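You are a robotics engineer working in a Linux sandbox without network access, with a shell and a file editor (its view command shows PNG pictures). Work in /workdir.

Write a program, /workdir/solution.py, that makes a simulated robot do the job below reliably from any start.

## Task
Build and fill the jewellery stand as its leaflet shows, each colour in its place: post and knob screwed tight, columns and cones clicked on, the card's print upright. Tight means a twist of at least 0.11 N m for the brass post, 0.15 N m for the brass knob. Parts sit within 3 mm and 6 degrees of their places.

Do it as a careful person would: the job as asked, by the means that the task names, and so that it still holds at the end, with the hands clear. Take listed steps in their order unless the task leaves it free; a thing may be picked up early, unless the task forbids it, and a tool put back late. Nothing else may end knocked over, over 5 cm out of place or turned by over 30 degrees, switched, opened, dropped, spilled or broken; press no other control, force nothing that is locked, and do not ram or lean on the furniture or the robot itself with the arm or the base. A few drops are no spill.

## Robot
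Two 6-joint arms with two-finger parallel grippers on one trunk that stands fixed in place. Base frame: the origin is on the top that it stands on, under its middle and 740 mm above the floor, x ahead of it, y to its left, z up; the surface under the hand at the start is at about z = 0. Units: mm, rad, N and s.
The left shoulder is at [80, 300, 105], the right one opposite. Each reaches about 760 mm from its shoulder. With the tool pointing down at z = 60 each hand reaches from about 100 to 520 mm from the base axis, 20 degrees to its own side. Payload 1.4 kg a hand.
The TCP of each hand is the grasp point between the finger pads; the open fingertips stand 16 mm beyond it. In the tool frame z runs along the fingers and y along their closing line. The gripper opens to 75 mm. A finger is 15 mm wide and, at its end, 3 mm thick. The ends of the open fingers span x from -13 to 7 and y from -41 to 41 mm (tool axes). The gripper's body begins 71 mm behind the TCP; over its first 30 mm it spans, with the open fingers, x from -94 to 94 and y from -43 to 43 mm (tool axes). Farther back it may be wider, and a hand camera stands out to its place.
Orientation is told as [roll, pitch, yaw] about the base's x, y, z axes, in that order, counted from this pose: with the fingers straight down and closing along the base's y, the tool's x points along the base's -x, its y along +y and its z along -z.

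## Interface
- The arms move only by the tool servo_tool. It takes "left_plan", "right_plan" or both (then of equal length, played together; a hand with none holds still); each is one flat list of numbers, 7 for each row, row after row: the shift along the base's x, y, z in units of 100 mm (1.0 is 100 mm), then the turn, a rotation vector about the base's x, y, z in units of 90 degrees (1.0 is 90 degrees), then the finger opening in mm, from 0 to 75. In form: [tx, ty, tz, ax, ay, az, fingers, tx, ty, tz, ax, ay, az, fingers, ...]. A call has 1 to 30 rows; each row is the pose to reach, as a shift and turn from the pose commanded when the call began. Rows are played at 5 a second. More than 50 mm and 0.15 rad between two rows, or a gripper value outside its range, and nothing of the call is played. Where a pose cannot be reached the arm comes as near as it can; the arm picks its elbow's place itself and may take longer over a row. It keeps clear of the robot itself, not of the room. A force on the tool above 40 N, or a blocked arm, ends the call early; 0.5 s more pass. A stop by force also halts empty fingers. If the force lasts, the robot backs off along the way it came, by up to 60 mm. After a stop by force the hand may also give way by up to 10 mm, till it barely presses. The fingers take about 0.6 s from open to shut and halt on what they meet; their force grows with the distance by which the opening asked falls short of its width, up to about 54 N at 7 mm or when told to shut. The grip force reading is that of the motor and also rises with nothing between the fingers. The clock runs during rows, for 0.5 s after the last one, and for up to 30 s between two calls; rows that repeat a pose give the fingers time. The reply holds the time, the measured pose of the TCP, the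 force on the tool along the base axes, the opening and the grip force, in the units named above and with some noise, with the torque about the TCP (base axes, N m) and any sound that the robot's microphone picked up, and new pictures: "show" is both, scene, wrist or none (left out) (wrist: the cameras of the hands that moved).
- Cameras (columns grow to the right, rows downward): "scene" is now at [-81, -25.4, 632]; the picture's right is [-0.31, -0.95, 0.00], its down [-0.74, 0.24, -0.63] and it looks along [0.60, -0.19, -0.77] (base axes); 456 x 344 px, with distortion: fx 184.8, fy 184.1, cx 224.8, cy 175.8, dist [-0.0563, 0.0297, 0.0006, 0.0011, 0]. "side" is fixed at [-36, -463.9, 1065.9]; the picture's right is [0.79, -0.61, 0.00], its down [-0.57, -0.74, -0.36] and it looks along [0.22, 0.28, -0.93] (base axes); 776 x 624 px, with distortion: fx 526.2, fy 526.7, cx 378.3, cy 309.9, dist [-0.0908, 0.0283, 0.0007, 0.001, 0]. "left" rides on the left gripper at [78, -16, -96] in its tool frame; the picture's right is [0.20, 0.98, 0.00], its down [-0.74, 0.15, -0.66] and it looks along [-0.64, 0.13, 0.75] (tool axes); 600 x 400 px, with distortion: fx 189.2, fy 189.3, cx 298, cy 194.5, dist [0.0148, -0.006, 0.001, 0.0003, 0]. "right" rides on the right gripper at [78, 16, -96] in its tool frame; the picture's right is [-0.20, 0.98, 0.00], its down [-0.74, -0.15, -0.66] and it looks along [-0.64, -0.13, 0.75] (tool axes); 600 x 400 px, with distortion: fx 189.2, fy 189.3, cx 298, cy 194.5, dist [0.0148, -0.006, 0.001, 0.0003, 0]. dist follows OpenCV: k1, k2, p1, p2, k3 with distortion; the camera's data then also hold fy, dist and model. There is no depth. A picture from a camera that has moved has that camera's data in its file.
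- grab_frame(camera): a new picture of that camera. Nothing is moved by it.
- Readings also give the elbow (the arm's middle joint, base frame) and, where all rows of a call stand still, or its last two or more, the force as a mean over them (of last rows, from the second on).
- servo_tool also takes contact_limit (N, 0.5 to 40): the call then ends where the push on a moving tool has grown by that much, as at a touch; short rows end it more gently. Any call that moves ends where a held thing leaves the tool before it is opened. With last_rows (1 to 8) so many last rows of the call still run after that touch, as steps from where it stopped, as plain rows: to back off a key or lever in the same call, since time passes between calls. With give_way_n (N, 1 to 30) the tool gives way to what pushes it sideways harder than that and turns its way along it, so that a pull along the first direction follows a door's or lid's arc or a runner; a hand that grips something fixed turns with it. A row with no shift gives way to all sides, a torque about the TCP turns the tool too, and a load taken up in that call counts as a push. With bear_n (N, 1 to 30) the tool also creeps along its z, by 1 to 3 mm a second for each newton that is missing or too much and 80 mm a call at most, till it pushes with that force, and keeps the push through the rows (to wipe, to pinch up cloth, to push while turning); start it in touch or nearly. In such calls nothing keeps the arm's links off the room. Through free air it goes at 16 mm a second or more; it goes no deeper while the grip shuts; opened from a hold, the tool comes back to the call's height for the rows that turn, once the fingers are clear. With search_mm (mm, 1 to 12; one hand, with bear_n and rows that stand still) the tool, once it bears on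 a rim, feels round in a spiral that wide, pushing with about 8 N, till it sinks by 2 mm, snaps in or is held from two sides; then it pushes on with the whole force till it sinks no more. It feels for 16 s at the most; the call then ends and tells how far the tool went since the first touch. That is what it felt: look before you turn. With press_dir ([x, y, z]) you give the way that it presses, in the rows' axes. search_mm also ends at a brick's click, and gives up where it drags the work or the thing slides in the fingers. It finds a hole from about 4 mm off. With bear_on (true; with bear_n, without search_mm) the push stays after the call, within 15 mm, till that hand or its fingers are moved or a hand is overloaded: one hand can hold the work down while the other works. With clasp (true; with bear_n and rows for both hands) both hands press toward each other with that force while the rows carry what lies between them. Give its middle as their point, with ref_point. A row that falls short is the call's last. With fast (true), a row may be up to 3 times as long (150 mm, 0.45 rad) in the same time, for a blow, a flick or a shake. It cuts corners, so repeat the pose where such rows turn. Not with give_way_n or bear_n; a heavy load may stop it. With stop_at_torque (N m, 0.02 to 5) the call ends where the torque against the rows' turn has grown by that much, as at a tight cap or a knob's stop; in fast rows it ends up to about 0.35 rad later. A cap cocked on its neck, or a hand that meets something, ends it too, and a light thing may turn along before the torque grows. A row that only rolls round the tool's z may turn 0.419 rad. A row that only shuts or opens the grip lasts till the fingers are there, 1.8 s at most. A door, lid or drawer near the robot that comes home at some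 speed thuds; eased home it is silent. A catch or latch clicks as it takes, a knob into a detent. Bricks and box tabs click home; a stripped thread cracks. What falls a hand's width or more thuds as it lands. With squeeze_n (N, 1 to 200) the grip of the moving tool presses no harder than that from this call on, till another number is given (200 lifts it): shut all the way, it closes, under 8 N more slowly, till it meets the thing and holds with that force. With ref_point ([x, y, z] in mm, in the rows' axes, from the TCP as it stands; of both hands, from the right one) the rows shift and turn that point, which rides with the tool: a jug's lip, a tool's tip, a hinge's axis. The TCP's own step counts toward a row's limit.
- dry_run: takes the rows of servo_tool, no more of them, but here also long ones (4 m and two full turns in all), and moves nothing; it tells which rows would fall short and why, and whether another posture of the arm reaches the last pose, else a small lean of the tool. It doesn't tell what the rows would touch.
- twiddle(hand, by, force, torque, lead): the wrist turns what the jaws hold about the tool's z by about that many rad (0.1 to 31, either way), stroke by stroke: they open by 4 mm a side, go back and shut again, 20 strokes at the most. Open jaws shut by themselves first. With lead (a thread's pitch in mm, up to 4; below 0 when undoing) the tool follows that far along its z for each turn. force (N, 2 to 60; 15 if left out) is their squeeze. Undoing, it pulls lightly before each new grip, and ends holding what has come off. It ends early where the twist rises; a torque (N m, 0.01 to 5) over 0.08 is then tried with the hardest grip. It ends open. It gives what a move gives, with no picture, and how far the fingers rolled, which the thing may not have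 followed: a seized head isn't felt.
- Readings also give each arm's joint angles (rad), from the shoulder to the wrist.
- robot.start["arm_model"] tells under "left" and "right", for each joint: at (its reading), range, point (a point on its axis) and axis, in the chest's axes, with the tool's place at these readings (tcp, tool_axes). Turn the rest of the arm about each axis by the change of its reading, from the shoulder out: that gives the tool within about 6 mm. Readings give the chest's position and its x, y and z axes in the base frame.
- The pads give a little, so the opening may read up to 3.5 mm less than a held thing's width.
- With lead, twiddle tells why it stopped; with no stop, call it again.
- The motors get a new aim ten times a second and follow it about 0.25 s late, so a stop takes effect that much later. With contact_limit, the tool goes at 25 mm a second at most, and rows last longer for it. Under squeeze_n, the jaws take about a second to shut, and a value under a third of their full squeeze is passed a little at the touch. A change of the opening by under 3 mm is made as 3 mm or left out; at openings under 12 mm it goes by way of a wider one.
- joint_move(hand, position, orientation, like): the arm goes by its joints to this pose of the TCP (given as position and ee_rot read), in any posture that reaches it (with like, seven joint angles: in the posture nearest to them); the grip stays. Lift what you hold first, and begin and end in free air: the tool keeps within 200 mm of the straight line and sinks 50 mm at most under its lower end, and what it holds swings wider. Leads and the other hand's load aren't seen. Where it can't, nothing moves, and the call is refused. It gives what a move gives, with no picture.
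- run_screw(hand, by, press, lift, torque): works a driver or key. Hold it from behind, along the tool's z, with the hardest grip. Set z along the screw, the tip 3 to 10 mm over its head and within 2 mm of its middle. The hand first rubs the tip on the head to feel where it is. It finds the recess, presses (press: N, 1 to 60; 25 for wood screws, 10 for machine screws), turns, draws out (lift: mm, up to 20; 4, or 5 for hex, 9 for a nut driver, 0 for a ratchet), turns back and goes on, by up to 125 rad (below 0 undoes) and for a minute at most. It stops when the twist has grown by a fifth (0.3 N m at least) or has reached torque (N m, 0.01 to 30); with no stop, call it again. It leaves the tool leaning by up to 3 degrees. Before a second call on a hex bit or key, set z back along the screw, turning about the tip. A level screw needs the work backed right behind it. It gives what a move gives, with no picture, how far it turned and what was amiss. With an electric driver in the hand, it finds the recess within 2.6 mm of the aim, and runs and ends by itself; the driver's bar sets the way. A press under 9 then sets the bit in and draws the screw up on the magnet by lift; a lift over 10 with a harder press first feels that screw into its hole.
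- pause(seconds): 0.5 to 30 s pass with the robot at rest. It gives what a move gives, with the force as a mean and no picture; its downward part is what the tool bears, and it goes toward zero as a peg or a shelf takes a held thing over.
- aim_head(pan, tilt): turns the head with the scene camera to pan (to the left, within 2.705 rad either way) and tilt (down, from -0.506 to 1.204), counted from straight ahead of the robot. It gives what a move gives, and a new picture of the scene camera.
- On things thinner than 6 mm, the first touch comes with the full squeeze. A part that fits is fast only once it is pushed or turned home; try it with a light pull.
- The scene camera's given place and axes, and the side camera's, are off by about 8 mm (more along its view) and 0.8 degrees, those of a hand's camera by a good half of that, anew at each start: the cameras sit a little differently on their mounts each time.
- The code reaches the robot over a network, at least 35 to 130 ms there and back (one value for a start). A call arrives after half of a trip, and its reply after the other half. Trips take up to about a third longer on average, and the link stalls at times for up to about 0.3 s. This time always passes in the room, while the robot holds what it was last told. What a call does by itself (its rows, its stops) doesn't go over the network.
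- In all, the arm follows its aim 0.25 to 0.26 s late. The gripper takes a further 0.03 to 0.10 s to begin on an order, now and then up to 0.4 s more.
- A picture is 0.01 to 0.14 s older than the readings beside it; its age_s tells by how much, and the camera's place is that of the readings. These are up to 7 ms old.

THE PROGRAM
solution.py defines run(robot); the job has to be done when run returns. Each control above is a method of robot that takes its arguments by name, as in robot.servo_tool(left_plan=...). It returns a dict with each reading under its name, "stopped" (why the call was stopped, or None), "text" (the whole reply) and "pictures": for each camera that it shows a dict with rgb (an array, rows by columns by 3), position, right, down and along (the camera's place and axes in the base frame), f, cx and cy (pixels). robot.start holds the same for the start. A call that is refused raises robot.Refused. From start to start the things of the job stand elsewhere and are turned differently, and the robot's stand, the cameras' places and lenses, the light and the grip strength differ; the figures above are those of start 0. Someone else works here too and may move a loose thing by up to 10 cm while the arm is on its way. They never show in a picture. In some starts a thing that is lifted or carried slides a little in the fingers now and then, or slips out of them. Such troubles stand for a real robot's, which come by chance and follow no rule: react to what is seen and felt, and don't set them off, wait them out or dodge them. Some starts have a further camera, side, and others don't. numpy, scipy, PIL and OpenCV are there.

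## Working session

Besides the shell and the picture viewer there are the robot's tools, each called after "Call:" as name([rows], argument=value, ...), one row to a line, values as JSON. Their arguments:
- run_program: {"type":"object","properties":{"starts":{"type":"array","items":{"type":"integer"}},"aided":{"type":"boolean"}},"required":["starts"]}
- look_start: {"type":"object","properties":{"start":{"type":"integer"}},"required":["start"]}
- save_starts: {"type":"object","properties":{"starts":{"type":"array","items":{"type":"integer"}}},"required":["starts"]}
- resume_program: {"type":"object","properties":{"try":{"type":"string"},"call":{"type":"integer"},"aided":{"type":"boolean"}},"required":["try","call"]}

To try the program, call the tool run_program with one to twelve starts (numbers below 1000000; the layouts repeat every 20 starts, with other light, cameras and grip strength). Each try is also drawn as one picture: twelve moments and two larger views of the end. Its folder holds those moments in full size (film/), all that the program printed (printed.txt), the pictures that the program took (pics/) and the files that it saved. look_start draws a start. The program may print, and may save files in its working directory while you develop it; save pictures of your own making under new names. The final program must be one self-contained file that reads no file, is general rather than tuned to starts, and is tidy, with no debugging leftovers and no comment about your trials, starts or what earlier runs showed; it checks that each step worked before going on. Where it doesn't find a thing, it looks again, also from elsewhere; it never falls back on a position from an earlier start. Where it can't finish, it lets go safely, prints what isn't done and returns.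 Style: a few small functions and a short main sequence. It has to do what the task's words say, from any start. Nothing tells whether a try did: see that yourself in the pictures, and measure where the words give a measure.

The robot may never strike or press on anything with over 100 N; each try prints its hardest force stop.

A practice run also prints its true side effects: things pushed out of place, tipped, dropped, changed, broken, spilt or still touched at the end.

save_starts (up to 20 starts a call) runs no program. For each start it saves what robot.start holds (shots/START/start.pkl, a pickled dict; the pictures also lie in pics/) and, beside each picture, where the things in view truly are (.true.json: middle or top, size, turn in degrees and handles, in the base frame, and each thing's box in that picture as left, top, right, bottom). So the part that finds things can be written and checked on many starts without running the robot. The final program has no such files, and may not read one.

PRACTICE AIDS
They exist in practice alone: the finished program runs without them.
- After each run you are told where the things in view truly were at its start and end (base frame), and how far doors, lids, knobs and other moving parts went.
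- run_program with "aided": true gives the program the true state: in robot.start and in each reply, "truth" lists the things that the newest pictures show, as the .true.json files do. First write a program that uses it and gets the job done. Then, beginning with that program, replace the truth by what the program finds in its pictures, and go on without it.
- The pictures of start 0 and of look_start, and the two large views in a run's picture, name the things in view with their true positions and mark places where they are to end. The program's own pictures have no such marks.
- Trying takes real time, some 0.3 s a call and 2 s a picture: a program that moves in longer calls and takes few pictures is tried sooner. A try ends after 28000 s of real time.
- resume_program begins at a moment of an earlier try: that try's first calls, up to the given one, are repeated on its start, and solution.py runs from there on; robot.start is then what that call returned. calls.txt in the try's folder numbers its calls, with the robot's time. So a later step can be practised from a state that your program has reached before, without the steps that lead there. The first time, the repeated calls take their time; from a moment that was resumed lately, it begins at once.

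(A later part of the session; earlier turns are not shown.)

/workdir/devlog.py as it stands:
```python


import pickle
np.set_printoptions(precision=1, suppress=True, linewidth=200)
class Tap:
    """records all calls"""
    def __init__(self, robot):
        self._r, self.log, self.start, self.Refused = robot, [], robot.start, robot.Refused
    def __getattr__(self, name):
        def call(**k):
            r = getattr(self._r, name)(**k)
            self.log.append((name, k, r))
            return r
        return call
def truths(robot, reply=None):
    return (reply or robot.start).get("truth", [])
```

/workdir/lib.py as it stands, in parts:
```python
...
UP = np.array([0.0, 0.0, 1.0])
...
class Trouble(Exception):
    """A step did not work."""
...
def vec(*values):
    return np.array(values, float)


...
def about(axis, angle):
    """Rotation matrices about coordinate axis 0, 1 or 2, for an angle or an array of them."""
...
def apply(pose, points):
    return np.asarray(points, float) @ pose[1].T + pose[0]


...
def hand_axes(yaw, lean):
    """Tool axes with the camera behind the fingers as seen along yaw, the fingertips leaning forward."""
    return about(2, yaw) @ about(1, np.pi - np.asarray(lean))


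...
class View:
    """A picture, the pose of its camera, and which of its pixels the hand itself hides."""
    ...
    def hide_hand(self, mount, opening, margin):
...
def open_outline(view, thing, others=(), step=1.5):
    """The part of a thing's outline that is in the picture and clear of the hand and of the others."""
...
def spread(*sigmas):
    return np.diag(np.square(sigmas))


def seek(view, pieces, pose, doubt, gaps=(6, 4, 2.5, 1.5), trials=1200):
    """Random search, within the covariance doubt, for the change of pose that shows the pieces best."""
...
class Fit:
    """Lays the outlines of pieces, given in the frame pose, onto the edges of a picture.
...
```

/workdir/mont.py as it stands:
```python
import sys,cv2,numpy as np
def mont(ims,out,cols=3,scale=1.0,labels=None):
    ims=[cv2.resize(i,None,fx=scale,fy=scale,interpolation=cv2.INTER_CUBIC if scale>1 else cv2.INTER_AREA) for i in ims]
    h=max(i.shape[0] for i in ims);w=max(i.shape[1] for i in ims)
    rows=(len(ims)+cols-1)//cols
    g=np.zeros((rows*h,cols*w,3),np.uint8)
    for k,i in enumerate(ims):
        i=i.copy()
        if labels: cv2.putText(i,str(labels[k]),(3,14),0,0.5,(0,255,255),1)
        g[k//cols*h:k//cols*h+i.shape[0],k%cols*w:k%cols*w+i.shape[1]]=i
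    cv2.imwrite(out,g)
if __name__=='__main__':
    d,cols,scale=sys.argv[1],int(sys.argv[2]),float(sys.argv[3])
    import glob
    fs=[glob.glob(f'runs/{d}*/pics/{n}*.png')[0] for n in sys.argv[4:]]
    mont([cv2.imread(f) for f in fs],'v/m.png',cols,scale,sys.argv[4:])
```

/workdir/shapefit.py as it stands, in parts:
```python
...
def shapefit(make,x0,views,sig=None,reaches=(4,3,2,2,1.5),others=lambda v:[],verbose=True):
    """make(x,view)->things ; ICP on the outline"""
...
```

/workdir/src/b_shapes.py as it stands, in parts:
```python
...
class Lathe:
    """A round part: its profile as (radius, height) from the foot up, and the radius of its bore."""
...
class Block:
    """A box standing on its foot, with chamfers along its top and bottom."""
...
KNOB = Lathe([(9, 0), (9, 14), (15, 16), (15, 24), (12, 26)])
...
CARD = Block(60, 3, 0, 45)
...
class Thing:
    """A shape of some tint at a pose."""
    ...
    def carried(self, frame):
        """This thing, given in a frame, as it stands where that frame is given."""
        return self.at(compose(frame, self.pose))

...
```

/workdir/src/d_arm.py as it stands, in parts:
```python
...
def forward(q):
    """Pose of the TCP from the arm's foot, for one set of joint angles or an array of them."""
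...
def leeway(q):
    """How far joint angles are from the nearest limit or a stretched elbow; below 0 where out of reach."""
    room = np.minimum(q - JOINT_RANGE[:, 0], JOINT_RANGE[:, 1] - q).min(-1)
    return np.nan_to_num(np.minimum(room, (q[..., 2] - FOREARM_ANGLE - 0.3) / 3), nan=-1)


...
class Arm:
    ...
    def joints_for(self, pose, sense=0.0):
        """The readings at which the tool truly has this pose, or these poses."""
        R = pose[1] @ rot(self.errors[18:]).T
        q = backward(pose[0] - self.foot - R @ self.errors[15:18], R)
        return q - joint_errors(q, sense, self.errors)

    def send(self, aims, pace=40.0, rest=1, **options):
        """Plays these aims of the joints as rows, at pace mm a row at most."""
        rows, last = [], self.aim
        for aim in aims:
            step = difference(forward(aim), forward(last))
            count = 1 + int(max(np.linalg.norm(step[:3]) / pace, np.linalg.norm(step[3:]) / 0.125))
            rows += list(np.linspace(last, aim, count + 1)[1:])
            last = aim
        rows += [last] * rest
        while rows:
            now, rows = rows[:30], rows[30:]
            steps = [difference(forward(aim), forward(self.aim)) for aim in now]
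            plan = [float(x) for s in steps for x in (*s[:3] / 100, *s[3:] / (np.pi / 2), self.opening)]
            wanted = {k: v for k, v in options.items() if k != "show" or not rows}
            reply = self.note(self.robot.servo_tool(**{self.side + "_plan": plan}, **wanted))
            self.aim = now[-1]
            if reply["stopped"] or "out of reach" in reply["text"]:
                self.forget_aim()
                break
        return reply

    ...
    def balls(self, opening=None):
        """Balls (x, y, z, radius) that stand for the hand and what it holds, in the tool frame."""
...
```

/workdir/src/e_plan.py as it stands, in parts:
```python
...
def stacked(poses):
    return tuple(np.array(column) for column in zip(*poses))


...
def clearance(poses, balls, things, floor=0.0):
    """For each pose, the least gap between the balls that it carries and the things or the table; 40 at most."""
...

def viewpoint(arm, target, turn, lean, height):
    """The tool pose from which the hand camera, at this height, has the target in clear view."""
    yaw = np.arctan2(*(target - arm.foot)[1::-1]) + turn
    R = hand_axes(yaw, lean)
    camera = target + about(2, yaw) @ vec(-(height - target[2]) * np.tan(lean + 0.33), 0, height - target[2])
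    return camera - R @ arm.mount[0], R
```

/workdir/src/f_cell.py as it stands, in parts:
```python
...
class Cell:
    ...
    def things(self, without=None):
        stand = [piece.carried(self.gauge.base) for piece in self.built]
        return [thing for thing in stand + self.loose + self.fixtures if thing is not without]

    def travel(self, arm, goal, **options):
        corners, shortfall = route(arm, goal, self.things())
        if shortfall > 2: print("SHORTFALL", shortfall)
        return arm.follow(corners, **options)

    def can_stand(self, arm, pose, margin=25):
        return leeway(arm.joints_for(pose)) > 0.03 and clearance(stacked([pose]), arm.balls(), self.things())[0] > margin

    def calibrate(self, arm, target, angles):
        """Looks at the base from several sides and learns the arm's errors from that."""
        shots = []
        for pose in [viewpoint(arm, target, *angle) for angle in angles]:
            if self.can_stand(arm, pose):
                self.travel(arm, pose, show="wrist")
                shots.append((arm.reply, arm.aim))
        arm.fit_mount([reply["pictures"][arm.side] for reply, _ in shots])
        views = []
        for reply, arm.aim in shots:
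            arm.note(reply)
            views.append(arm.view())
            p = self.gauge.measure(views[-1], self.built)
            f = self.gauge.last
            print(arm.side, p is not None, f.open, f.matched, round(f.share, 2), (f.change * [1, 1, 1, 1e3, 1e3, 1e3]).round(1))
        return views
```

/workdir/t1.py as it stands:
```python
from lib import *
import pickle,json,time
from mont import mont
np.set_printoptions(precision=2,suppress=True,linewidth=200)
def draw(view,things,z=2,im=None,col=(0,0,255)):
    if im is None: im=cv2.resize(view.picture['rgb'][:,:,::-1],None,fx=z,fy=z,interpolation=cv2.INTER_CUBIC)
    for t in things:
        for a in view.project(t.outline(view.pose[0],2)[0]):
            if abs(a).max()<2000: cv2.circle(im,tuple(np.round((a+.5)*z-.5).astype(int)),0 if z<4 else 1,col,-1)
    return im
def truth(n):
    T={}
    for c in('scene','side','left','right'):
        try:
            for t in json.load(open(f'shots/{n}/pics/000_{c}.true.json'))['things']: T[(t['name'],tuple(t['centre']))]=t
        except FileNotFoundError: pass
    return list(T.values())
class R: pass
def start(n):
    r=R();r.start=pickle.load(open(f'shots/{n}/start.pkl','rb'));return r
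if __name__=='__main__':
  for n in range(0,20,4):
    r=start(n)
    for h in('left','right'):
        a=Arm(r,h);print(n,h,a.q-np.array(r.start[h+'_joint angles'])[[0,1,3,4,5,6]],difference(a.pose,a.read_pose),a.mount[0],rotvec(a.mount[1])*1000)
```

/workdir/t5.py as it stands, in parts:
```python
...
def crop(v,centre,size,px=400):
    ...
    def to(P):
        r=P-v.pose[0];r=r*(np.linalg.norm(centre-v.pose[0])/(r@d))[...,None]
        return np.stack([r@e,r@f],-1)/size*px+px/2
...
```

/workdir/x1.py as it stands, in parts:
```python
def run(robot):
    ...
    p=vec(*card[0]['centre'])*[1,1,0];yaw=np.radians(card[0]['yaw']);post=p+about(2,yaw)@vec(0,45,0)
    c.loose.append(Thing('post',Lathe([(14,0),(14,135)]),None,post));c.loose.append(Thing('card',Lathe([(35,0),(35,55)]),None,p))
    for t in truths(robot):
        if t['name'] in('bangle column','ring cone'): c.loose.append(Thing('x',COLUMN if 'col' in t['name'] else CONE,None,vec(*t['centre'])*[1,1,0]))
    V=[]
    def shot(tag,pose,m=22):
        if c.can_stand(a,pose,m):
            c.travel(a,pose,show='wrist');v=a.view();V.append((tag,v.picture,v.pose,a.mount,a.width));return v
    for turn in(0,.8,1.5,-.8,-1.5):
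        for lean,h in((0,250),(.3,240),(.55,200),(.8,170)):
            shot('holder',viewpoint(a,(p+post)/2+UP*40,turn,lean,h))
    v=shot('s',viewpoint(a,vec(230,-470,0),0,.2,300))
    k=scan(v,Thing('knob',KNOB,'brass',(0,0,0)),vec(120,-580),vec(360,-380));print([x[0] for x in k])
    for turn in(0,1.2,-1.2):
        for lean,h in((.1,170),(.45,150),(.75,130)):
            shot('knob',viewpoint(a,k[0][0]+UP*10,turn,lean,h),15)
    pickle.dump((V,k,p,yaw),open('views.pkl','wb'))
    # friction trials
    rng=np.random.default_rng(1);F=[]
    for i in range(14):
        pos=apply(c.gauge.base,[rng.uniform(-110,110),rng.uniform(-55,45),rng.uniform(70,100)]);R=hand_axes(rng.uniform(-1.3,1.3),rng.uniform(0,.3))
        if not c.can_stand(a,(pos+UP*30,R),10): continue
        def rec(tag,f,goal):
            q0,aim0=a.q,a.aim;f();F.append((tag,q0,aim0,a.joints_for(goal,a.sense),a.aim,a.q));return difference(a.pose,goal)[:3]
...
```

```bash
cd /workdir; python3 - <<'E'
s=open('src/d_arm.py').read()
a=s.index("        rows, last = [], self.aim\n");b=s.index("        while rows:")
s=s[:a]+'''        fine = np.vstack([self.aim] + [np.linspace(a, b, 25)[1:] for a, b in zip([self.aim] + aims, aims)])
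        positions, axes = forward(fine)
        turns = np.linalg.norm(np.diff(axes, axis=0), axis=(1, 2)) / np.sqrt(2)
        length = np.cumsum(np.maximum(np.linalg.norm(np.diff(positions, axis=0), axis=1) / pace, turns / 0.125) + 1e-9)
        marks = np.linspace(0, length[-1], 2 + int(length[-1]))[1:]
        rows = list(np.array([np.interp(marks, np.r_[0, length], joint) for joint in fine.T]).T) + [aims[-1]] * rest
'''+s[b:]
open('src/d_arm.py','w').write(s)
s=open('src/e_plan.py').read()
a=s.index("def viewpoint")
s=s[:a]+'''def viewpoint(arm, target, things, turn=0.0, lean=0.2, height=280.0):
    """A free tool pose with the target in clear view of the camera, as near as can be to the one described."""
    options = np.array(list(itertools.product(np.arange(-4, 5) * 0.3, np.arange(-3, 4) * 0.13, np.arange(-3, 4) * 25)))
    options = options[np.argsort(((options / [0.6, 0.2, 50]) ** 2).sum(1))] + [turn, lean, height]
    yaws, leans, heights = options[:, 0] + np.arctan2(*(target - arm.foot)[1::-1]), options[:, 1], options[:, 2]
    back = (heights - target[2]) * np.tan(np.minimum(leans, 0.9) + 0.33)
    R = hand_axes(yaws, leans)
    positions = np.c_[target[0] - back * np.cos(yaws), target[1] - back * np.sin(yaws), heights] - R @ arm.mount[0]
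    usable = leeway(arm.joints_for((positions, R))) > 0.04
    for pose in zip(positions[usable], R[usable]):
        if clearance(stacked([pose]), arm.balls(), things)[0] > 25:
            return pose
    raise Trouble("no place to look from")
'''
open('src/e_plan.py','w').write(s)
s=open('src/f_cell.py').read()
s=s.replace('''        for pose in [viewpoint(arm, target, *angle) for angle in angles]:
            if self.can_stand(arm, pose):
                self.travel(arm, pose, show="wrist")
                shots.append((arm.reply, arm.aim))
''','''        for angle in angles:
            self.travel(arm, viewpoint(arm, target, self.things(), *angle), show="wrist")
            shots.append((arm.reply, arm.aim))
''')
open('src/f_cell.py','w').write(s)
s=open('x1.py').read()
s=s.replace('''    def shot(tag,pose,m=22):
        if c.can_stand(a,pose,m):
            c.travel(a,pose,show='wrist');v''','''    def shot(tag,target,*k):
            c.travel(a,viewpoint(a,target,c.things(),*k),show='wrist');v''')
s=s.replace("viewpoint(a,(p+post)/2+UP*40,turn,lean,h))","(p+post)/2+UP*40,turn,lean,h)").replace("viewpoint(a,vec(230,-470,0),0,.2,300))","vec(230,-470,0),0,.2,300)").replace("viewpoint(a,k[0][0]+UP*10,turn,lean,h),15)","k[0][0]+UP*10,turn,lean,h)")
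s=s.replace("(0,.8,1.5,-.8,-1.5)","(0,1.3,-1.3)").replace("    for turn in(0,1.2,-1.2):","    c.loose.append(Thing('k',KNOB,None,k[0][0]))\n    for turn in(0,1.2,-1.2):")
open('x1.py','w').write(s)
E
cat devlog.py x1.py > /tmp/b.py; ./build.sh /tmp/b.py
```

```text
(no output)
```

Call:
run_program(starts=[1,10], aided=true)

```text
start 1: the program ran to its end; ended at 197 s after 114 calls; force stops 0; side effects: none; picture: runs/006_start1/film.png
truly, at the start (base frame, mm): marble base middle [306.0, -234.0, 19.0], turned -99.0 degrees; red bangle middle [435.0, 6.0, 8.0], turned 177.0 degrees; yellow bangle middle [249.0, 8.0, 8.0], turned -176.0 degrees; green bangle middle [351.0, 113.0, 8.0], turned -170.0 degrees; blue bangle middle [251.0, 119.0, 8.0], turned 172.0 degrees; white bangle middle [454.0, 155.0, 8.0], turned -179.0 degrees; purple bangle middle [345.0, 7.0, 8.0], turned -179.0 degrees; gold ring middle [270.0, 233.0, 5.0], turned 166.0 degrees; pink ring middle [491.0, 81.0, 5.0], turned -177.0 degrees; teal ring middle [127.0, 72.0, 5.0], turned -167.0 degrees; trinket dish middle [352.0, -512.0, 8.0], turned -158.0 degrees; price card middle [364.0, -662.0, 31.0], turned -85.0 degrees; bangle column middle [447.0, -445.0, 41.0], turned -105.0 degrees; bangle column middle [473.0, -536.0, 41.0], turned -85.0 degrees; ring cone middle [166.0, -424.0, 22.0], turned -104.0 degrees; ring cone middle [297.0, -431.0, 22.0], turned -101.0 degrees
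truly, at the end (base frame, mm): marble base middle [306.0, -234.0, 19.0], turned -99.0 degrees; red bangle middle [435.0, 6.0, 8.0], turned 177.0 degrees; yellow bangle middle [249.0, 8.0, 8.0], turned -176.0 degrees; green bangle middle [351.0, 113.0, 8.0], turned -170.0 degrees; blue bangle middle [251.0, 119.0, 8.0], turned 172.0 degrees; white bangle middle [454.0, 155.0, 8.0], turned -179.0 degrees; purple bangle middle [345.0, 7.0, 8.0], turned -179.0 degrees; gold ring middle [270.0, 233.0, 5.0], turned 166.0 degrees; pink ring middle [491.0, 81.0, 5.0], turned -177.0 degrees; teal ring middle [127.0, 72.0, 5.0], turned -167.0 degrees; trinket dish middle [352.0, -512.0, 8.0], turned -158.0 degrees; price card middle [364.0, -662.0, 31.0], turned -85.0 degrees; bangle column middle [447.0, -445.0, 41.0], turned -105.0 degrees; bangle column middle [473.0, -536.0, 41.0], turned -85.0 degrees; ring cone middle [166.0, -424.0, 22.0], turned -104.0 degrees; ring cone middle [297.0, -431.0, 22.0], turned -101.0 degrees
e [236 118  49  54  19  29  29  29] [226  89  49  54  19  29  29  22] 0.92 [-0.4  0.8 -1.5 -1.2 -4.3  1.4]
right True [255 118  52  54  29  29  29  31] [225 113  52  54  29  29  29  31] 0.94 [-0.7  1.3  0.6  2.8 -3.9 -2.7]
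right True [217  89  49  49  29  29  29  29] [215  45  42  49  28  28  28  24] 0.88 [-1.3 -1.5 -1.   3.4  1.6 -1.3]
right True [212  64  54  49   0  29  29  31] [207  19  54  34   0  29  29  29] 0.86 [-1.9 -1.6 -0.9 -4.1  4.2  0.6]
right True [213  41  56  49  29  29  29  29] [210  26  55  39  29  29  29  29] 0.94 [ 0.8  0.5 -0.5 -1.6 -1.3  2.7]
right True [299 119  54  54  29  29  29  31] [278 116  47  54  25  26  26   0] 0.89 [-0.6 -1.5 -1.8 -2.4 10.2 -2.7]
[-12.6  -7.6  13.5  20.7 -18.2   6.9  -1.3  -0.8   0.3  -0.2  -0.2  -0.3  10.5   0.5   6.2 -61.5 593.6 352.8   3.8  -2.7  -0. ] [ 299.9 -234.7   -0. ]
[{'name': 'price card', 'centre': [364.0, -662.0, 31.0], 'size': [60.0, 3.0, 45.0], 'yaw': -85.0, 'tilt': 0, 'foot_top_z': [8.0, 53.0]}]
[array([ 238.8, -486.2,    0. ]), array([ 198.8, -386.2,    0. ]), array([ 243.8, -501.2,    0. ])]
[-1.9 -0.1  0. ] [-0.8 -0.3 -1.4] [-0.6  0.4 -1.8] [-0.4  0.4 -1.8] [-0.8 -0.2 -1.6] [ 0.3  1.6 -0.8]
[ 0.3 -0.5 -0.4] [-1.  -1.6 -1.3] [ 0.2  0.7 -0.2] [ 0.3 -1.5 -0.4] [ 0.3 -0.2 -0.2] [-0.  -0.4  0.4]
[-0.6 -1.  -1.3] [-1.8 -2.1 -1. ] [-0.  -1.2 -1.4] [-0.5 -0.6 -0.8] [-0.3 -0.9 -0.8] [ 0.2 -0.2 -1.7]
[ 0.3  0.4 -1.5] [-0.6 -2.5 -1.1] [ 0.  -0.4 -1.2] [ 1.8 -0.   0.7] [-0.6  1.6 -0.2] [ 0.3 -1.9 -1.9]
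[ 0.1  1.  -1. ] [-0.4  0.2 -0.3] [ 0.3 -0.1 -0.1] [-0.4  0.5 -1.6] [-0.2 -0.9  0.2] [ 0.5  1.2 -1.6]
[-1.  -0.7 -1.9] [-1.4 -0.3 -3.3] [-0.7 -0.  -1.4] [-0.7 -0.7 -0.6] [-0.9  1.7 -2.2] [ 0.1 -0.6  0.3]
[ 0.5  0.4 -2.6] [-1.8 -2.  -1.6] [-1.5 -0.2 -2.5] [-0.8 -0.7 -1.6] [-0.9 -0.8 -0.5] [-0.8  0.1 -1.7]
[ 0.4 -0.9 -1.7] [-0.5 -0.7  0.7] [-0.4  0.3  0.6] [-0.3  0.9 -1.8] [-0.5 -0.4 -0.7] [-1.4  0.9 -1.3]
[-0.2  0.1 -1. ] [-1.7  0.1 -2.6] [-1.1 -0.3 -0.2] [-0.5  0.1 -0.1] [-0.1 -0.5  0. ] [0.8 1.  0.3]
[-1.8 -0.6 -0.8] [-1.  -2.4 -1.9] [-2.   0.8 -0.9] [-0.9  0.3 -1.2] [ 0.9 -2.5 -0.2] [-0.4  1.9 -1.9]
[-2.   2.7 -0.2] [-1.2 -1.3 -0.6] [ 0.1  0.4 -1.6] [-0.5 -0.8 -2.2] [-1.1  0.4 -1.6] [-0.2  0.  -0.9]
[-3.1 -2.4 -0.7] [-3.2 -1.5 -1.9] [-2.9 -0.5 -2.4] [-2.4 -0.6 -2.2] [-1.4 -0.4 -1.4] [-1.2 -1.1 -0.6]
[ 0.2 -0.2 -0.6] [ 0.1 -0.5 -0.2] [-0.2 -0.4 -1.9] [-1.8  0.5 -0.6] [-0.7  0.4 -2.2] [-1.2  0.6 -0.3]
[-0.8  0.5 -1.3] [ 0.5  0.3 -0.8] [ 1.2  0.1 -1.5] [-0.2 -0.  -1.6] [-1.5 -1.3 -2.1] [ 0.1  0.6 -1.1]

start 10: the program ran to its end; ended at 194 s after 114 calls; force stops 0; side effects: none; picture: runs/006_start10/film.png
truly, at the start (base frame, mm): marble base middle [296.0, -236.0, 19.0], turned -86.0 degrees; red bangle middle [450.0, -35.0, 8.0], turned -176.0 degrees; yellow bangle middle [129.0, -128.0, 8.0], turned -171.0 degrees; green bangle middle [339.0, 106.0, 8.0], turned -171.0 degrees; blue bangle middle [180.0, 87.0, 8.0], turned 157.0 degrees; white bangle middle [505.0, 83.0, 8.0], turned 178.0 degrees; purple bangle middle [287.0, -26.0, 8.0], turned -173.0 degrees; gold ring middle [388.0, 232.0, 5.0], turned 176.0 degrees; pink ring middle [422.0, 92.0, 5.0], turned 157.0 degrees; teal ring middle [182.0, 193.0, 5.0], turned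 -169.0 degrees; trinket dish middle [215.0, -522.0, 8.0], turned -175.0 degrees; price card middle [208.0, -640.0, 31.0], turned -80.0 degrees; bangle column middle [439.0, -426.0, 41.0], turned -88.0 degrees; bangle column middle [491.0, -517.0, 41.0], turned -80.0 degrees; ring cone middle [116.0, -368.0, 22.0], turned -126.0 degrees; ring cone middle [291.0, -456.0, 22.0], turned -81.0 degrees
truly, at the end (base frame, mm): marble base middle [296.0, -236.0, 19.0], turned -86.0 degrees; red bangle middle [450.0, -35.0, 8.0], turned -176.0 degrees; yellow bangle middle [129.0, -128.0, 8.0], turned -171.0 degrees; green bangle middle [339.0, 106.0, 8.0], turned -171.0 degrees; blue bangle middle [180.0, 87.0, 8.0], turned 157.0 degrees; white bangle middle [505.0, 83.0, 8.0], turned 178.0 degrees; purple bangle middle [287.0, -26.0, 8.0], turned -173.0 degrees; gold ring middle [388.0, 232.0, 5.0], turned 176.0 degrees; pink ring middle [422.0, 92.0, 5.0], turned 157.0 degrees; teal ring middle [182.0, 193.0, 5.0], turned -169.0 degrees; trinket dish middle [215.0, -522.0, 8.0], turned -175.0 degrees; price card middle [208.0, -640.0, 31.0], turned -80.0 degrees; bangle column middle [439.0, -426.0, 41.0], turned -88.0 degrees; bangle column middle [491.0, -517.0, 41.0], turned -80.0 degrees; ring cone middle [116.0, -368.0, 22.0], turned -126.0 degrees; ring cone middle [291.0, -456.0, 22.0], turned -81.0 degrees
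-7.8  -1.1  58.4  47.7]
right True [229 118  49  56   0  29  29  29] [216  99  49  56   0  29  29  29] 0.94 [ 0.8 -0.6  1.6 -0.4 -5.  -3.2]
right True [245  98  50  54  29  29  29  31] [194  92  50  54  24  27  28  31] 0.88 [ 2.4 -1.1  0.5 -0.3 -1.8 -1.8]
right True [185 118  50  49  29  29  29  29] [181  77  42  42  24  21  29  26] 0.85 [-0.4 -0.4  0.2  7.6  5.5  0.4]
right True [228  71  54  49  29  29  29  31] [212  37  54  33  29  29  29  31] 0.87 [-1.9 -0.2 -1.2 -3.6  0.  -4.6]
right True [219  37  56  49  29  29  29  29] [208  27  52  45  29  29  22  29] 0.92 [ 1.3 -0.2 -0.5  1.8 -3.   1.8]
right True [310 121  54  54  29  29  29  31] [279 100  53  54  29  29  26   0] 0.87 [-0.6 -1.1 -2.1 -1.3 11.6 -5.2]
[ -3.2  -0.3  -5.5 -46.6  10.2  26.   -2.8   0.5   0.4  -0.5  -1.5  -2.5   7.7   0.5  -2.8 237.2 254.3 355.9   7.3  -3.4   0.9] [ 309.4 -238.    -0. ]
[{'name': 'price card', 'centre': [208.0, -640.0, 31.0], 'size': [60.0, 3.0, 45.0], 'yaw': -80.0, 'tilt': 0, 'foot_top_z': [8.0, 53.0]}]
[array([ 178.8, -421.2,    0. ]), array([ 226.2, -508.8,    0. ])]
[-0.1 -1.5 -0.8] [-0.8 -0.8 -0.9] [-0.9 -0.5 -1.6] [-0.5 -0.7 -1. ] [ 0.6 -0.3  0.5] [-1.7 -1.8 -2.1]
[ 0.3 -0.9 -0.4] [-0.4 -1.2 -1.3] [-0.6 -0.3 -0.8] [ 0.3 -1.6 -1.1] [ 0.4 -0.7 -0.6] [-0.6 -1.2 -0.8]
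[ 0.   0.4 -0.9] [-0.9 -1.3 -0.7] [-0.6 -0.4 -0.3] [ 0.1 -1.1 -1. ] [-2.2 -0.6 -0.7] [-0.5 -1.3 -0.7]
[-0.3 -1.5 -0. ] [-0.2 -1.1  0.5] [ 0.2 -0.6 -0.4] [-0.4 -0.9 -0.2] [-1.4 -0.8 -1.1] [-0.3 -2.1 -0.8]
[-0.5  0.9 -0.9] [-1.4  0.2 -0.9] [-0.6 -0.4 -1. ] [-0.6  0.5 -0.5] [-0.1 -1.5 -0.8] [-0.9 -0.6 -0.1]
[-0.8 -1.   0.2] [-1.3 -0.6 -1.6] [-0.  -0.5 -0.7] [-0.6 -0.8  1.1] [1.3 0.6 1. ] [-1.  -1.4 -1. ]
[-1.3 -1.5  1.1] [-2.  -1.9 -1.7] [-1.2 -1.  -1.5] [-1.  -0.5  0. ] [-0.8 -0.8 -0.3] [-0.5 -1.  -1.3]
[ 0.1 -0.7 -1.1] [-2.7 -0.5 -0.6] [-1.1 -1.1 -0.1] [-0.4 -0.4  0.4] [-0.1 -1.  -1.9] [-1.  -0.  -0.7]
[ 0.3  0.4 -0.8] [-1.2 -0.  -1.9] [-0.3 -0.8 -1.2] [-0.3 -0.5 -1.2] [-0.7 -0.3 -0.8] [-0.5 -0.6 -0.7]
[ 0.2 -1.  -0.8] [-2.  -0.8 -1.5] [-0.9 -0.  -1.4] [-0.5 -0.7 -0.6] [-0.4  1.1 -0.1] [-1.6 -0.8 -0.5]
[-1.   0.5  0.2] [-2.3 -0.7 -1. ] [-1.1 -1.6 -0.9] [-0.8 -1.2 -0.8] [-0.4 -1.6 -1.3] [-1.3 -1.2 -0.1]
[-0.7 -2.2 -1. ] [-1.2 -1.6 -1.4] [-0.1 -0.7 -1. ] [-0.6 -1.8 -0.7] [ 0.2 -0.8 -0.7] [-1.1 -0.7 -0.5]
[-1.5 -0.7  1.5] [-1.8  0.4 -1.9] [ 1.1 -0.4  0.5] [-1.3  0.6  0.8] [-1.7 -1.7 -1.3] [-0.2  1.1 -0.2]
[-2.5  0.3 -1.7] [-2.3 -0.8 -2.5] [-0.6 -1.4 -0.9] [-0.7 -0.6  0.3] [-0.6 -3.  -0.5] [-1.3  0.2 -1. ]
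```

```bash
cd /workdir; cat > t8.py <<'E'
from t1 import *
np.set_printoptions(precision=1)
for n in(1,10):
    F=pickle.load(open(f'runs/006_start{n}/fric.pkl','rb'))
    for tag in('travel','down','fix','down2'):
        A=np.array([f[1:] for f in F if f[0]==tag])*1e3;q0,a0,g,a1,q1=A.transpose(1,0,2)
        s=np.sign(a1-q1);mv=np.abs(q1-q0)>4;out=[]
        for j in range(6):
            o=''
            for sg in(1,-1):
                m=mv[:,j]&(s[:,j]==sg);l=(a1-q1)[m,j]
                o+='%5.1f±%.1f(%2d) '%(l.mean(),l.std(),m.sum()) if m.sum() else '      -       '
            out.append(o)
        print(n,'%6s'%tag,'|'.join(out))
    A=np.array([f[1:] for f in F if f[0]=='fix'])*1e3;q0,a0,g,a1,q1=A.transpose(1,0,2)
    print('err before',(g-q0).std(0),'after',(g-q1).std(0))
    if n==1:
      for j in(0,1,4):
        print('j',j+1,' '.join('(%.0f %.0f>%.0f %.0f)'%(g[i,j]-q0[i,j],a0[i,j]-q0[i,j],a1[i,j]-q0[i,j],q1[i,j]-q0[i,j]) for i in range(len(g))))
E
python3 t8.py
cat > t9.py <<'E'
from t5 import *
def load(run):
    V,k,p,yaw=pickle.load(open(f'runs/{run}/views.pkl','rb'));out=[]
    for tag,pic,pose,mount,w in V:
        v=View(pic,pose);v.hide_hand(mount,w,3);v.tag=tag;out.append(v)
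    return out,k,p,yaw
if __name__=='__main__':
    ims=[]
    for run in('006_start1','006_start10'):
        V,k,p,yaw=load(run);post=p+about(2,yaw)@vec(0,22,55)
        ims+=[crop(v,post,200,300)[0] for v in V if v.tag=='holder' ][:10]
    mont(ims,'v/m.png',5)
E
python3 t9.py
```

```text
1 travel   5.2±2.3( 9)  -5.3±1.9( 5) | 12.6±3.5( 8) -13.4±5.3( 6) | 11.7±4.9( 4) -19.0±3.3(10) | 12.0±3.7(13) -10.5±0.0( 1) | 11.6±3.0( 8)  -9.6±3.1( 6) | 16.9±1.8( 8) -13.8±1.7( 6) 
1   down   5.7±2.8( 6)  -3.3±2.5( 8) | 13.2±4.3( 9)  -9.1±1.5( 2) |  9.6±6.3(14)       -       |      -        -9.7±3.8(14) | 10.2±1.4( 6)  -8.0±1.1( 3) | 12.5±2.4( 7)  -4.8±4.0( 5) 
1    fix   6.3±1.9(19)  -5.0±1.2(16) |  9.0±3.4( 9) -13.4±2.6( 7) | 10.9±4.3( 5) -13.8±4.1(11) |  7.9±3.0( 6)  -5.9±4.0( 5) |  9.8±2.2(16)  -8.5±2.1(15) | 11.2±3.2(13)  -8.3±3.1(12) 
1  down2   3.9±1.5( 7)  -4.3±1.5( 6) |  8.4±2.3(12) -10.0±1.8( 2) | 14.4±3.9(14)       -       |      -       -10.5±3.4(14) | 12.9±0.1( 2)  -9.1±1.5( 4) |  7.2±3.0( 8)  -9.4±1.1( 2) 
err before [4.4 4.5 5.  3.4 3.4 5. ] after [2.7 3.1 4.  2.8 3.2 4. ]
j 1 (-1 -9>-9 -0) (2 -8>10 5) (-5 5>-13 -6) (6 -4>14 6) (-2 8>-10 -7) (6 -3>14 9) (9 -1>16 7) (1 9>9 -1) (2 10>10 2) (9 0>16 9) (-2 8>-10 -5) (4 -5>12 9) (-4 5>-12 -8) (5 -5>13 7) (-4 6>-12 -6) (5 -5>13 6) (-3 7>-11 -5) (4 -6>12 8) (8 -2>16 5) (3 10>10 -0) (3 10>10 1) (2 9>9 -0) (2 10>10 4) (-5 5>-13 -6) (-3 7>-11 -6) (5 -5>13 7) (-4 6>-12 -6) (8 -2>16 7) (1 9>9 1) (-1 8>-10 -8) (4 -4>12 7) (-5 5>-12 -7) (4 -6>12 8) (10 -0>17 9) (-1 8>-10 -6) (6 -4>14 7) (-4 6>-12 -7) (5 -5>13 6) (-3 6>-11 -7) (-3 7>-11 -6) (5 -5>13 7) (-3 6>-11 -6)
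j 2 (-6 10>-20 -0) (-6 -20>-20 -1) (-5 -19>-19 -4) (-4 12>-18 0) (-4 -18>-18 -2) (-2 -16>-16 1) (5 19>19 7) (-4 12>-18 -3) (-1 -15>-15 -0) (4 -11>18 7) (-5 11>-19 0) (-5 -19>-19 -3) (-3 12>-17 -1) (-3 -17>-17 -2) (-1 -15>-15 1) (-7 9>-21 -6) (-1 -15>-15 -3) (3 -12>18 13) (8 -8>22 12) (-5 10>-19 1) (-6 -20>-20 -5) (-6 -19>-20 -7) (2 -13>17 10) (-9 7>-23 -6) (-4 12>-18 -2) (-2 -16>-16 0) (-2 -16>-16 -0) (-9 7>-23 -14) (7 -8>21 12) (-6 10>-20 -1) (4 18>18 3) (1 15>15 3) (-4 12>-18 -1) (6 20>20 4) (2 16>16 1) (1 15>15 2) (2 -16>16 10) (-10 6>-24 -13) (4 -11>18 12) (-7 -20>-21 -1) (-6 -20>-20 -0) (-6 -20>-20 -2)
j 5 (-2 10>-14 -4) (2 -10>14 4) (-2 10>-14 -3) (-1 -12>-12 -4) (3 -8>15 4) (-1 11>11 4) (4 -9>16 9) (-5 7>-17 -9) (4 -8>16 7) (2 -10>14 4) (-2 10>-14 -1) (-1 -13>-13 -3) (-3 9>-15 -8) (5 -7>17 6) (-0 12>12 1) (3 -9>15 4) (-1 11>11 3) (-5 8>-17 -10) (-2 11>-14 -9) (7 -5>19 5) (2 14>14 2) (-2 9>-14 -7) (6 -7>18 5) (1 13>13 1) (-2 9>-14 -5) (3 -10>15 6) (-3 9>-15 -4) (-2 12>-14 -9) (7 -5>19 6) (1 13>13 5) (1 13>13 4) (-4 9>-16 -5) (2 -10>14 5) (5 -7>17 9) (-4 8>-16 -6) (2 -10>14 7) (-5 6>-17 -5) (-0 -12>-12 -1) (1 -11>-11 -4) (-2 10>-14 -5) (3 -9>15 6) (-3 10>-15 -5)
10 travel   7.7±2.2( 7)  -3.6±3.1( 6) | 13.1±3.1( 7) -10.5±5.3( 7) | 12.4±1.7( 4) -17.2±3.6(10) |  9.8±2.2(12)  -3.8±1.4( 2) | 13.6±1.8( 8) -12.2±3.1( 6) | 20.1±2.3( 8) -16.2±3.6( 6) 
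10   down   7.3±1.1( 6)  -5.1±0.8( 7) | 12.7±2.6(11) -11.0±0.0( 1) |  9.6±2.8(14)       -       |      -       -10.8±2.7(14) | 10.7±0.6( 5) -10.4±1.1( 2) | 12.4±1.6( 8) -10.1±1.7( 6) 
10    fix   8.9±1.5(21)  -5.0±1.9(20) | 10.9±2.8( 5)  -8.8±2.4( 5) |  9.0±2.3( 2) -13.9±2.3( 3) |  6.8±1.3( 8)  -8.7±1.3( 5) | 11.7±1.0( 9) -10.1±1.2( 9) | 12.1±2.1(16)  -9.6±2.9(20) 
10  down2   6.5±0.8( 6)  -4.4±1.1( 6) | 10.5±2.8( 9)       -       | 11.9±3.2(14)       -       |      -       -11.1±2.7(14) | 10.2±1.3( 7) -10.2±0.0( 1) | 11.3±1.8( 7)  -9.5±0.7( 6) 
err before [5.7 2.7 2.6 2.9 3.8 6.5] after [2.4 3.2 2.6 2.2 1.4 3.3]
```

View /workdir/v/m.png

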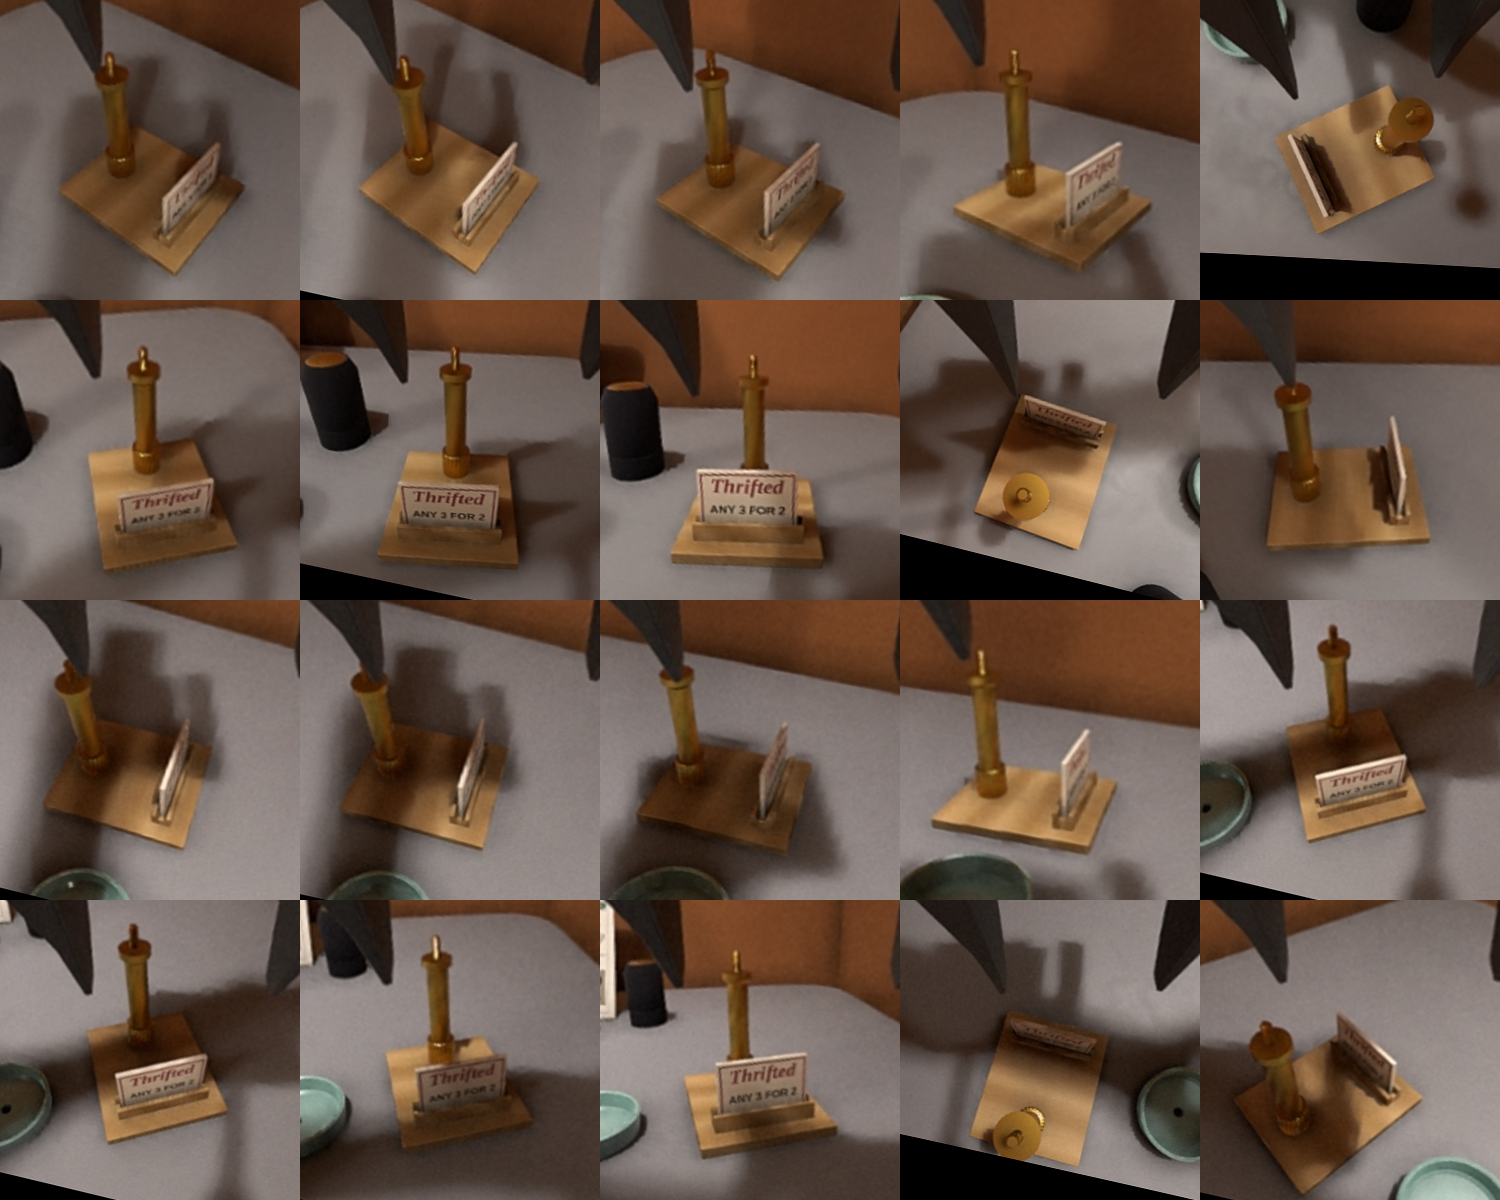

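```bash
cd /workdir; cat > t10.py <<'E'
from shapefit import *
from t9 import load
np.set_printoptions(precision=1)
def pieces(x):
    L,W,H,py,cy,r1,h1,r2,r3,za,zb,r4,z4,px=x[:14]
    return [Thing('board',Block(L,W,0,H),'brass',(0,0,0)),Thing('post',Lathe([(r1,0),(r1,h1),(r2,h1),(r2,za),(r3,za),(r3,zb),(r4,zb),(r4,z4-1),(r4-1,z4)]),'brass',(px,py,8)),Thing('card',CARD,'light',(0,cy,8))]
x=[90,105,8,32,-32,9,16,7,10,92,96,2.7,108,0]
V=[]
for run in('006_start1','006_start10'):
    W,k,p,yaw=load(run)
    for v in W:
        if v.tag=='holder': v.B=(p+about(2,yaw)@vec(0,30,0),about(2,yaw));V.append(v)
for it in range(4):
    for v in V:
        d=spread(8,8,1.5,.005,.005,.03);P=pieces(x)
        if it==0: v.ch=seek(v,P,v.B,d)
        f=Fit(v,P,v.B,d,start=v.ch);v.ch=f.change;v.P=f.pose;v.f=f
    x=shapefit(lambda x,v:[t.carried(v.P) for t in pieces(x)],x,V,reaches=(5,3) if it<2 else (2,2),verbose=False);print(x)
for v in V[::3]: print(v.f.open,v.f.matched,v.ch[:3],v.ch[3:]*1e3)
ims=[]
for v in V[1:4]+V[6:8]+V[15:16]+V[17:20]+V[4:5]:
    T=[t.carried(v.P) for t in pieces(x)];im,to=crop(v,apply(v.P,[0,15,55]),150,330)
    for t in T:
        for a in to(open_outline(v,t,T,2.5)[0]): cv2.circle(im,tuple(a.round().astype(int)),0,(255,255,0),-1)
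    ims.append(im)
W,k,p,yaw=load('006_start1');K=[v for v in W if v.tag=='knob']
for v in K[:10]: ims.append(crop(v,k[0][0]+UP*12,70,330)[0])
mont(ims,'v/m.png',5)
E
python3 t10.py
```

```text
[ 89.9 105.3   8.   32.3 -32.3   9.9  19.9   7.6  10.1  87.7  94.5   2.5 104.   -0.1]
[ 89.9 105.6   8.1  32.4 -32.5  10.1  20.4   7.6  10.3  85.2  90.4   2.6 102.8  -0.1]
[ 89.8 105.8   8.2  32.4 -32.6  10.3  20.6   7.7  10.5  84.5  89.4   2.8 103.1  -0.2]
[ 89.8 106.    8.3  32.4 -32.8  10.3  20.8   7.7  10.6  84.   89.    2.9 103.2  -0.2]
[231  97  28] [145  73  27] [-7.8 -4.3  4.3] [-9.9 -1.4  1.3]
[205 149  61] [136  78  55] [-6.3 -6.3  3.2] [ -3.6   4.1 -11.9]
[241 145   0] [141 134   0] [-5.2 -2.7 -0. ] [-13.  -14.   -0.7]
[243  79  38] [155  78  29] [-6.6 -5.   2.6] [-7.2  4.1 -4. ]
[239  65  26] [157  10  24] [ 7.7 -1.6  8.2] [  5.1  -3.4 -11.3]
[221 139  66] [154  75  58] [ 8.3 -4.4  5.5] [ -1.5  13.4 -17.6]
[232 146  11] [114 130   0] [11.2 -3.9  2. ] [-14.1  -3.    4. ]
[202  61  57] [111  56  18] [10.3 -1.7  2.7] [ -6.1   7.6 -16.2]
```

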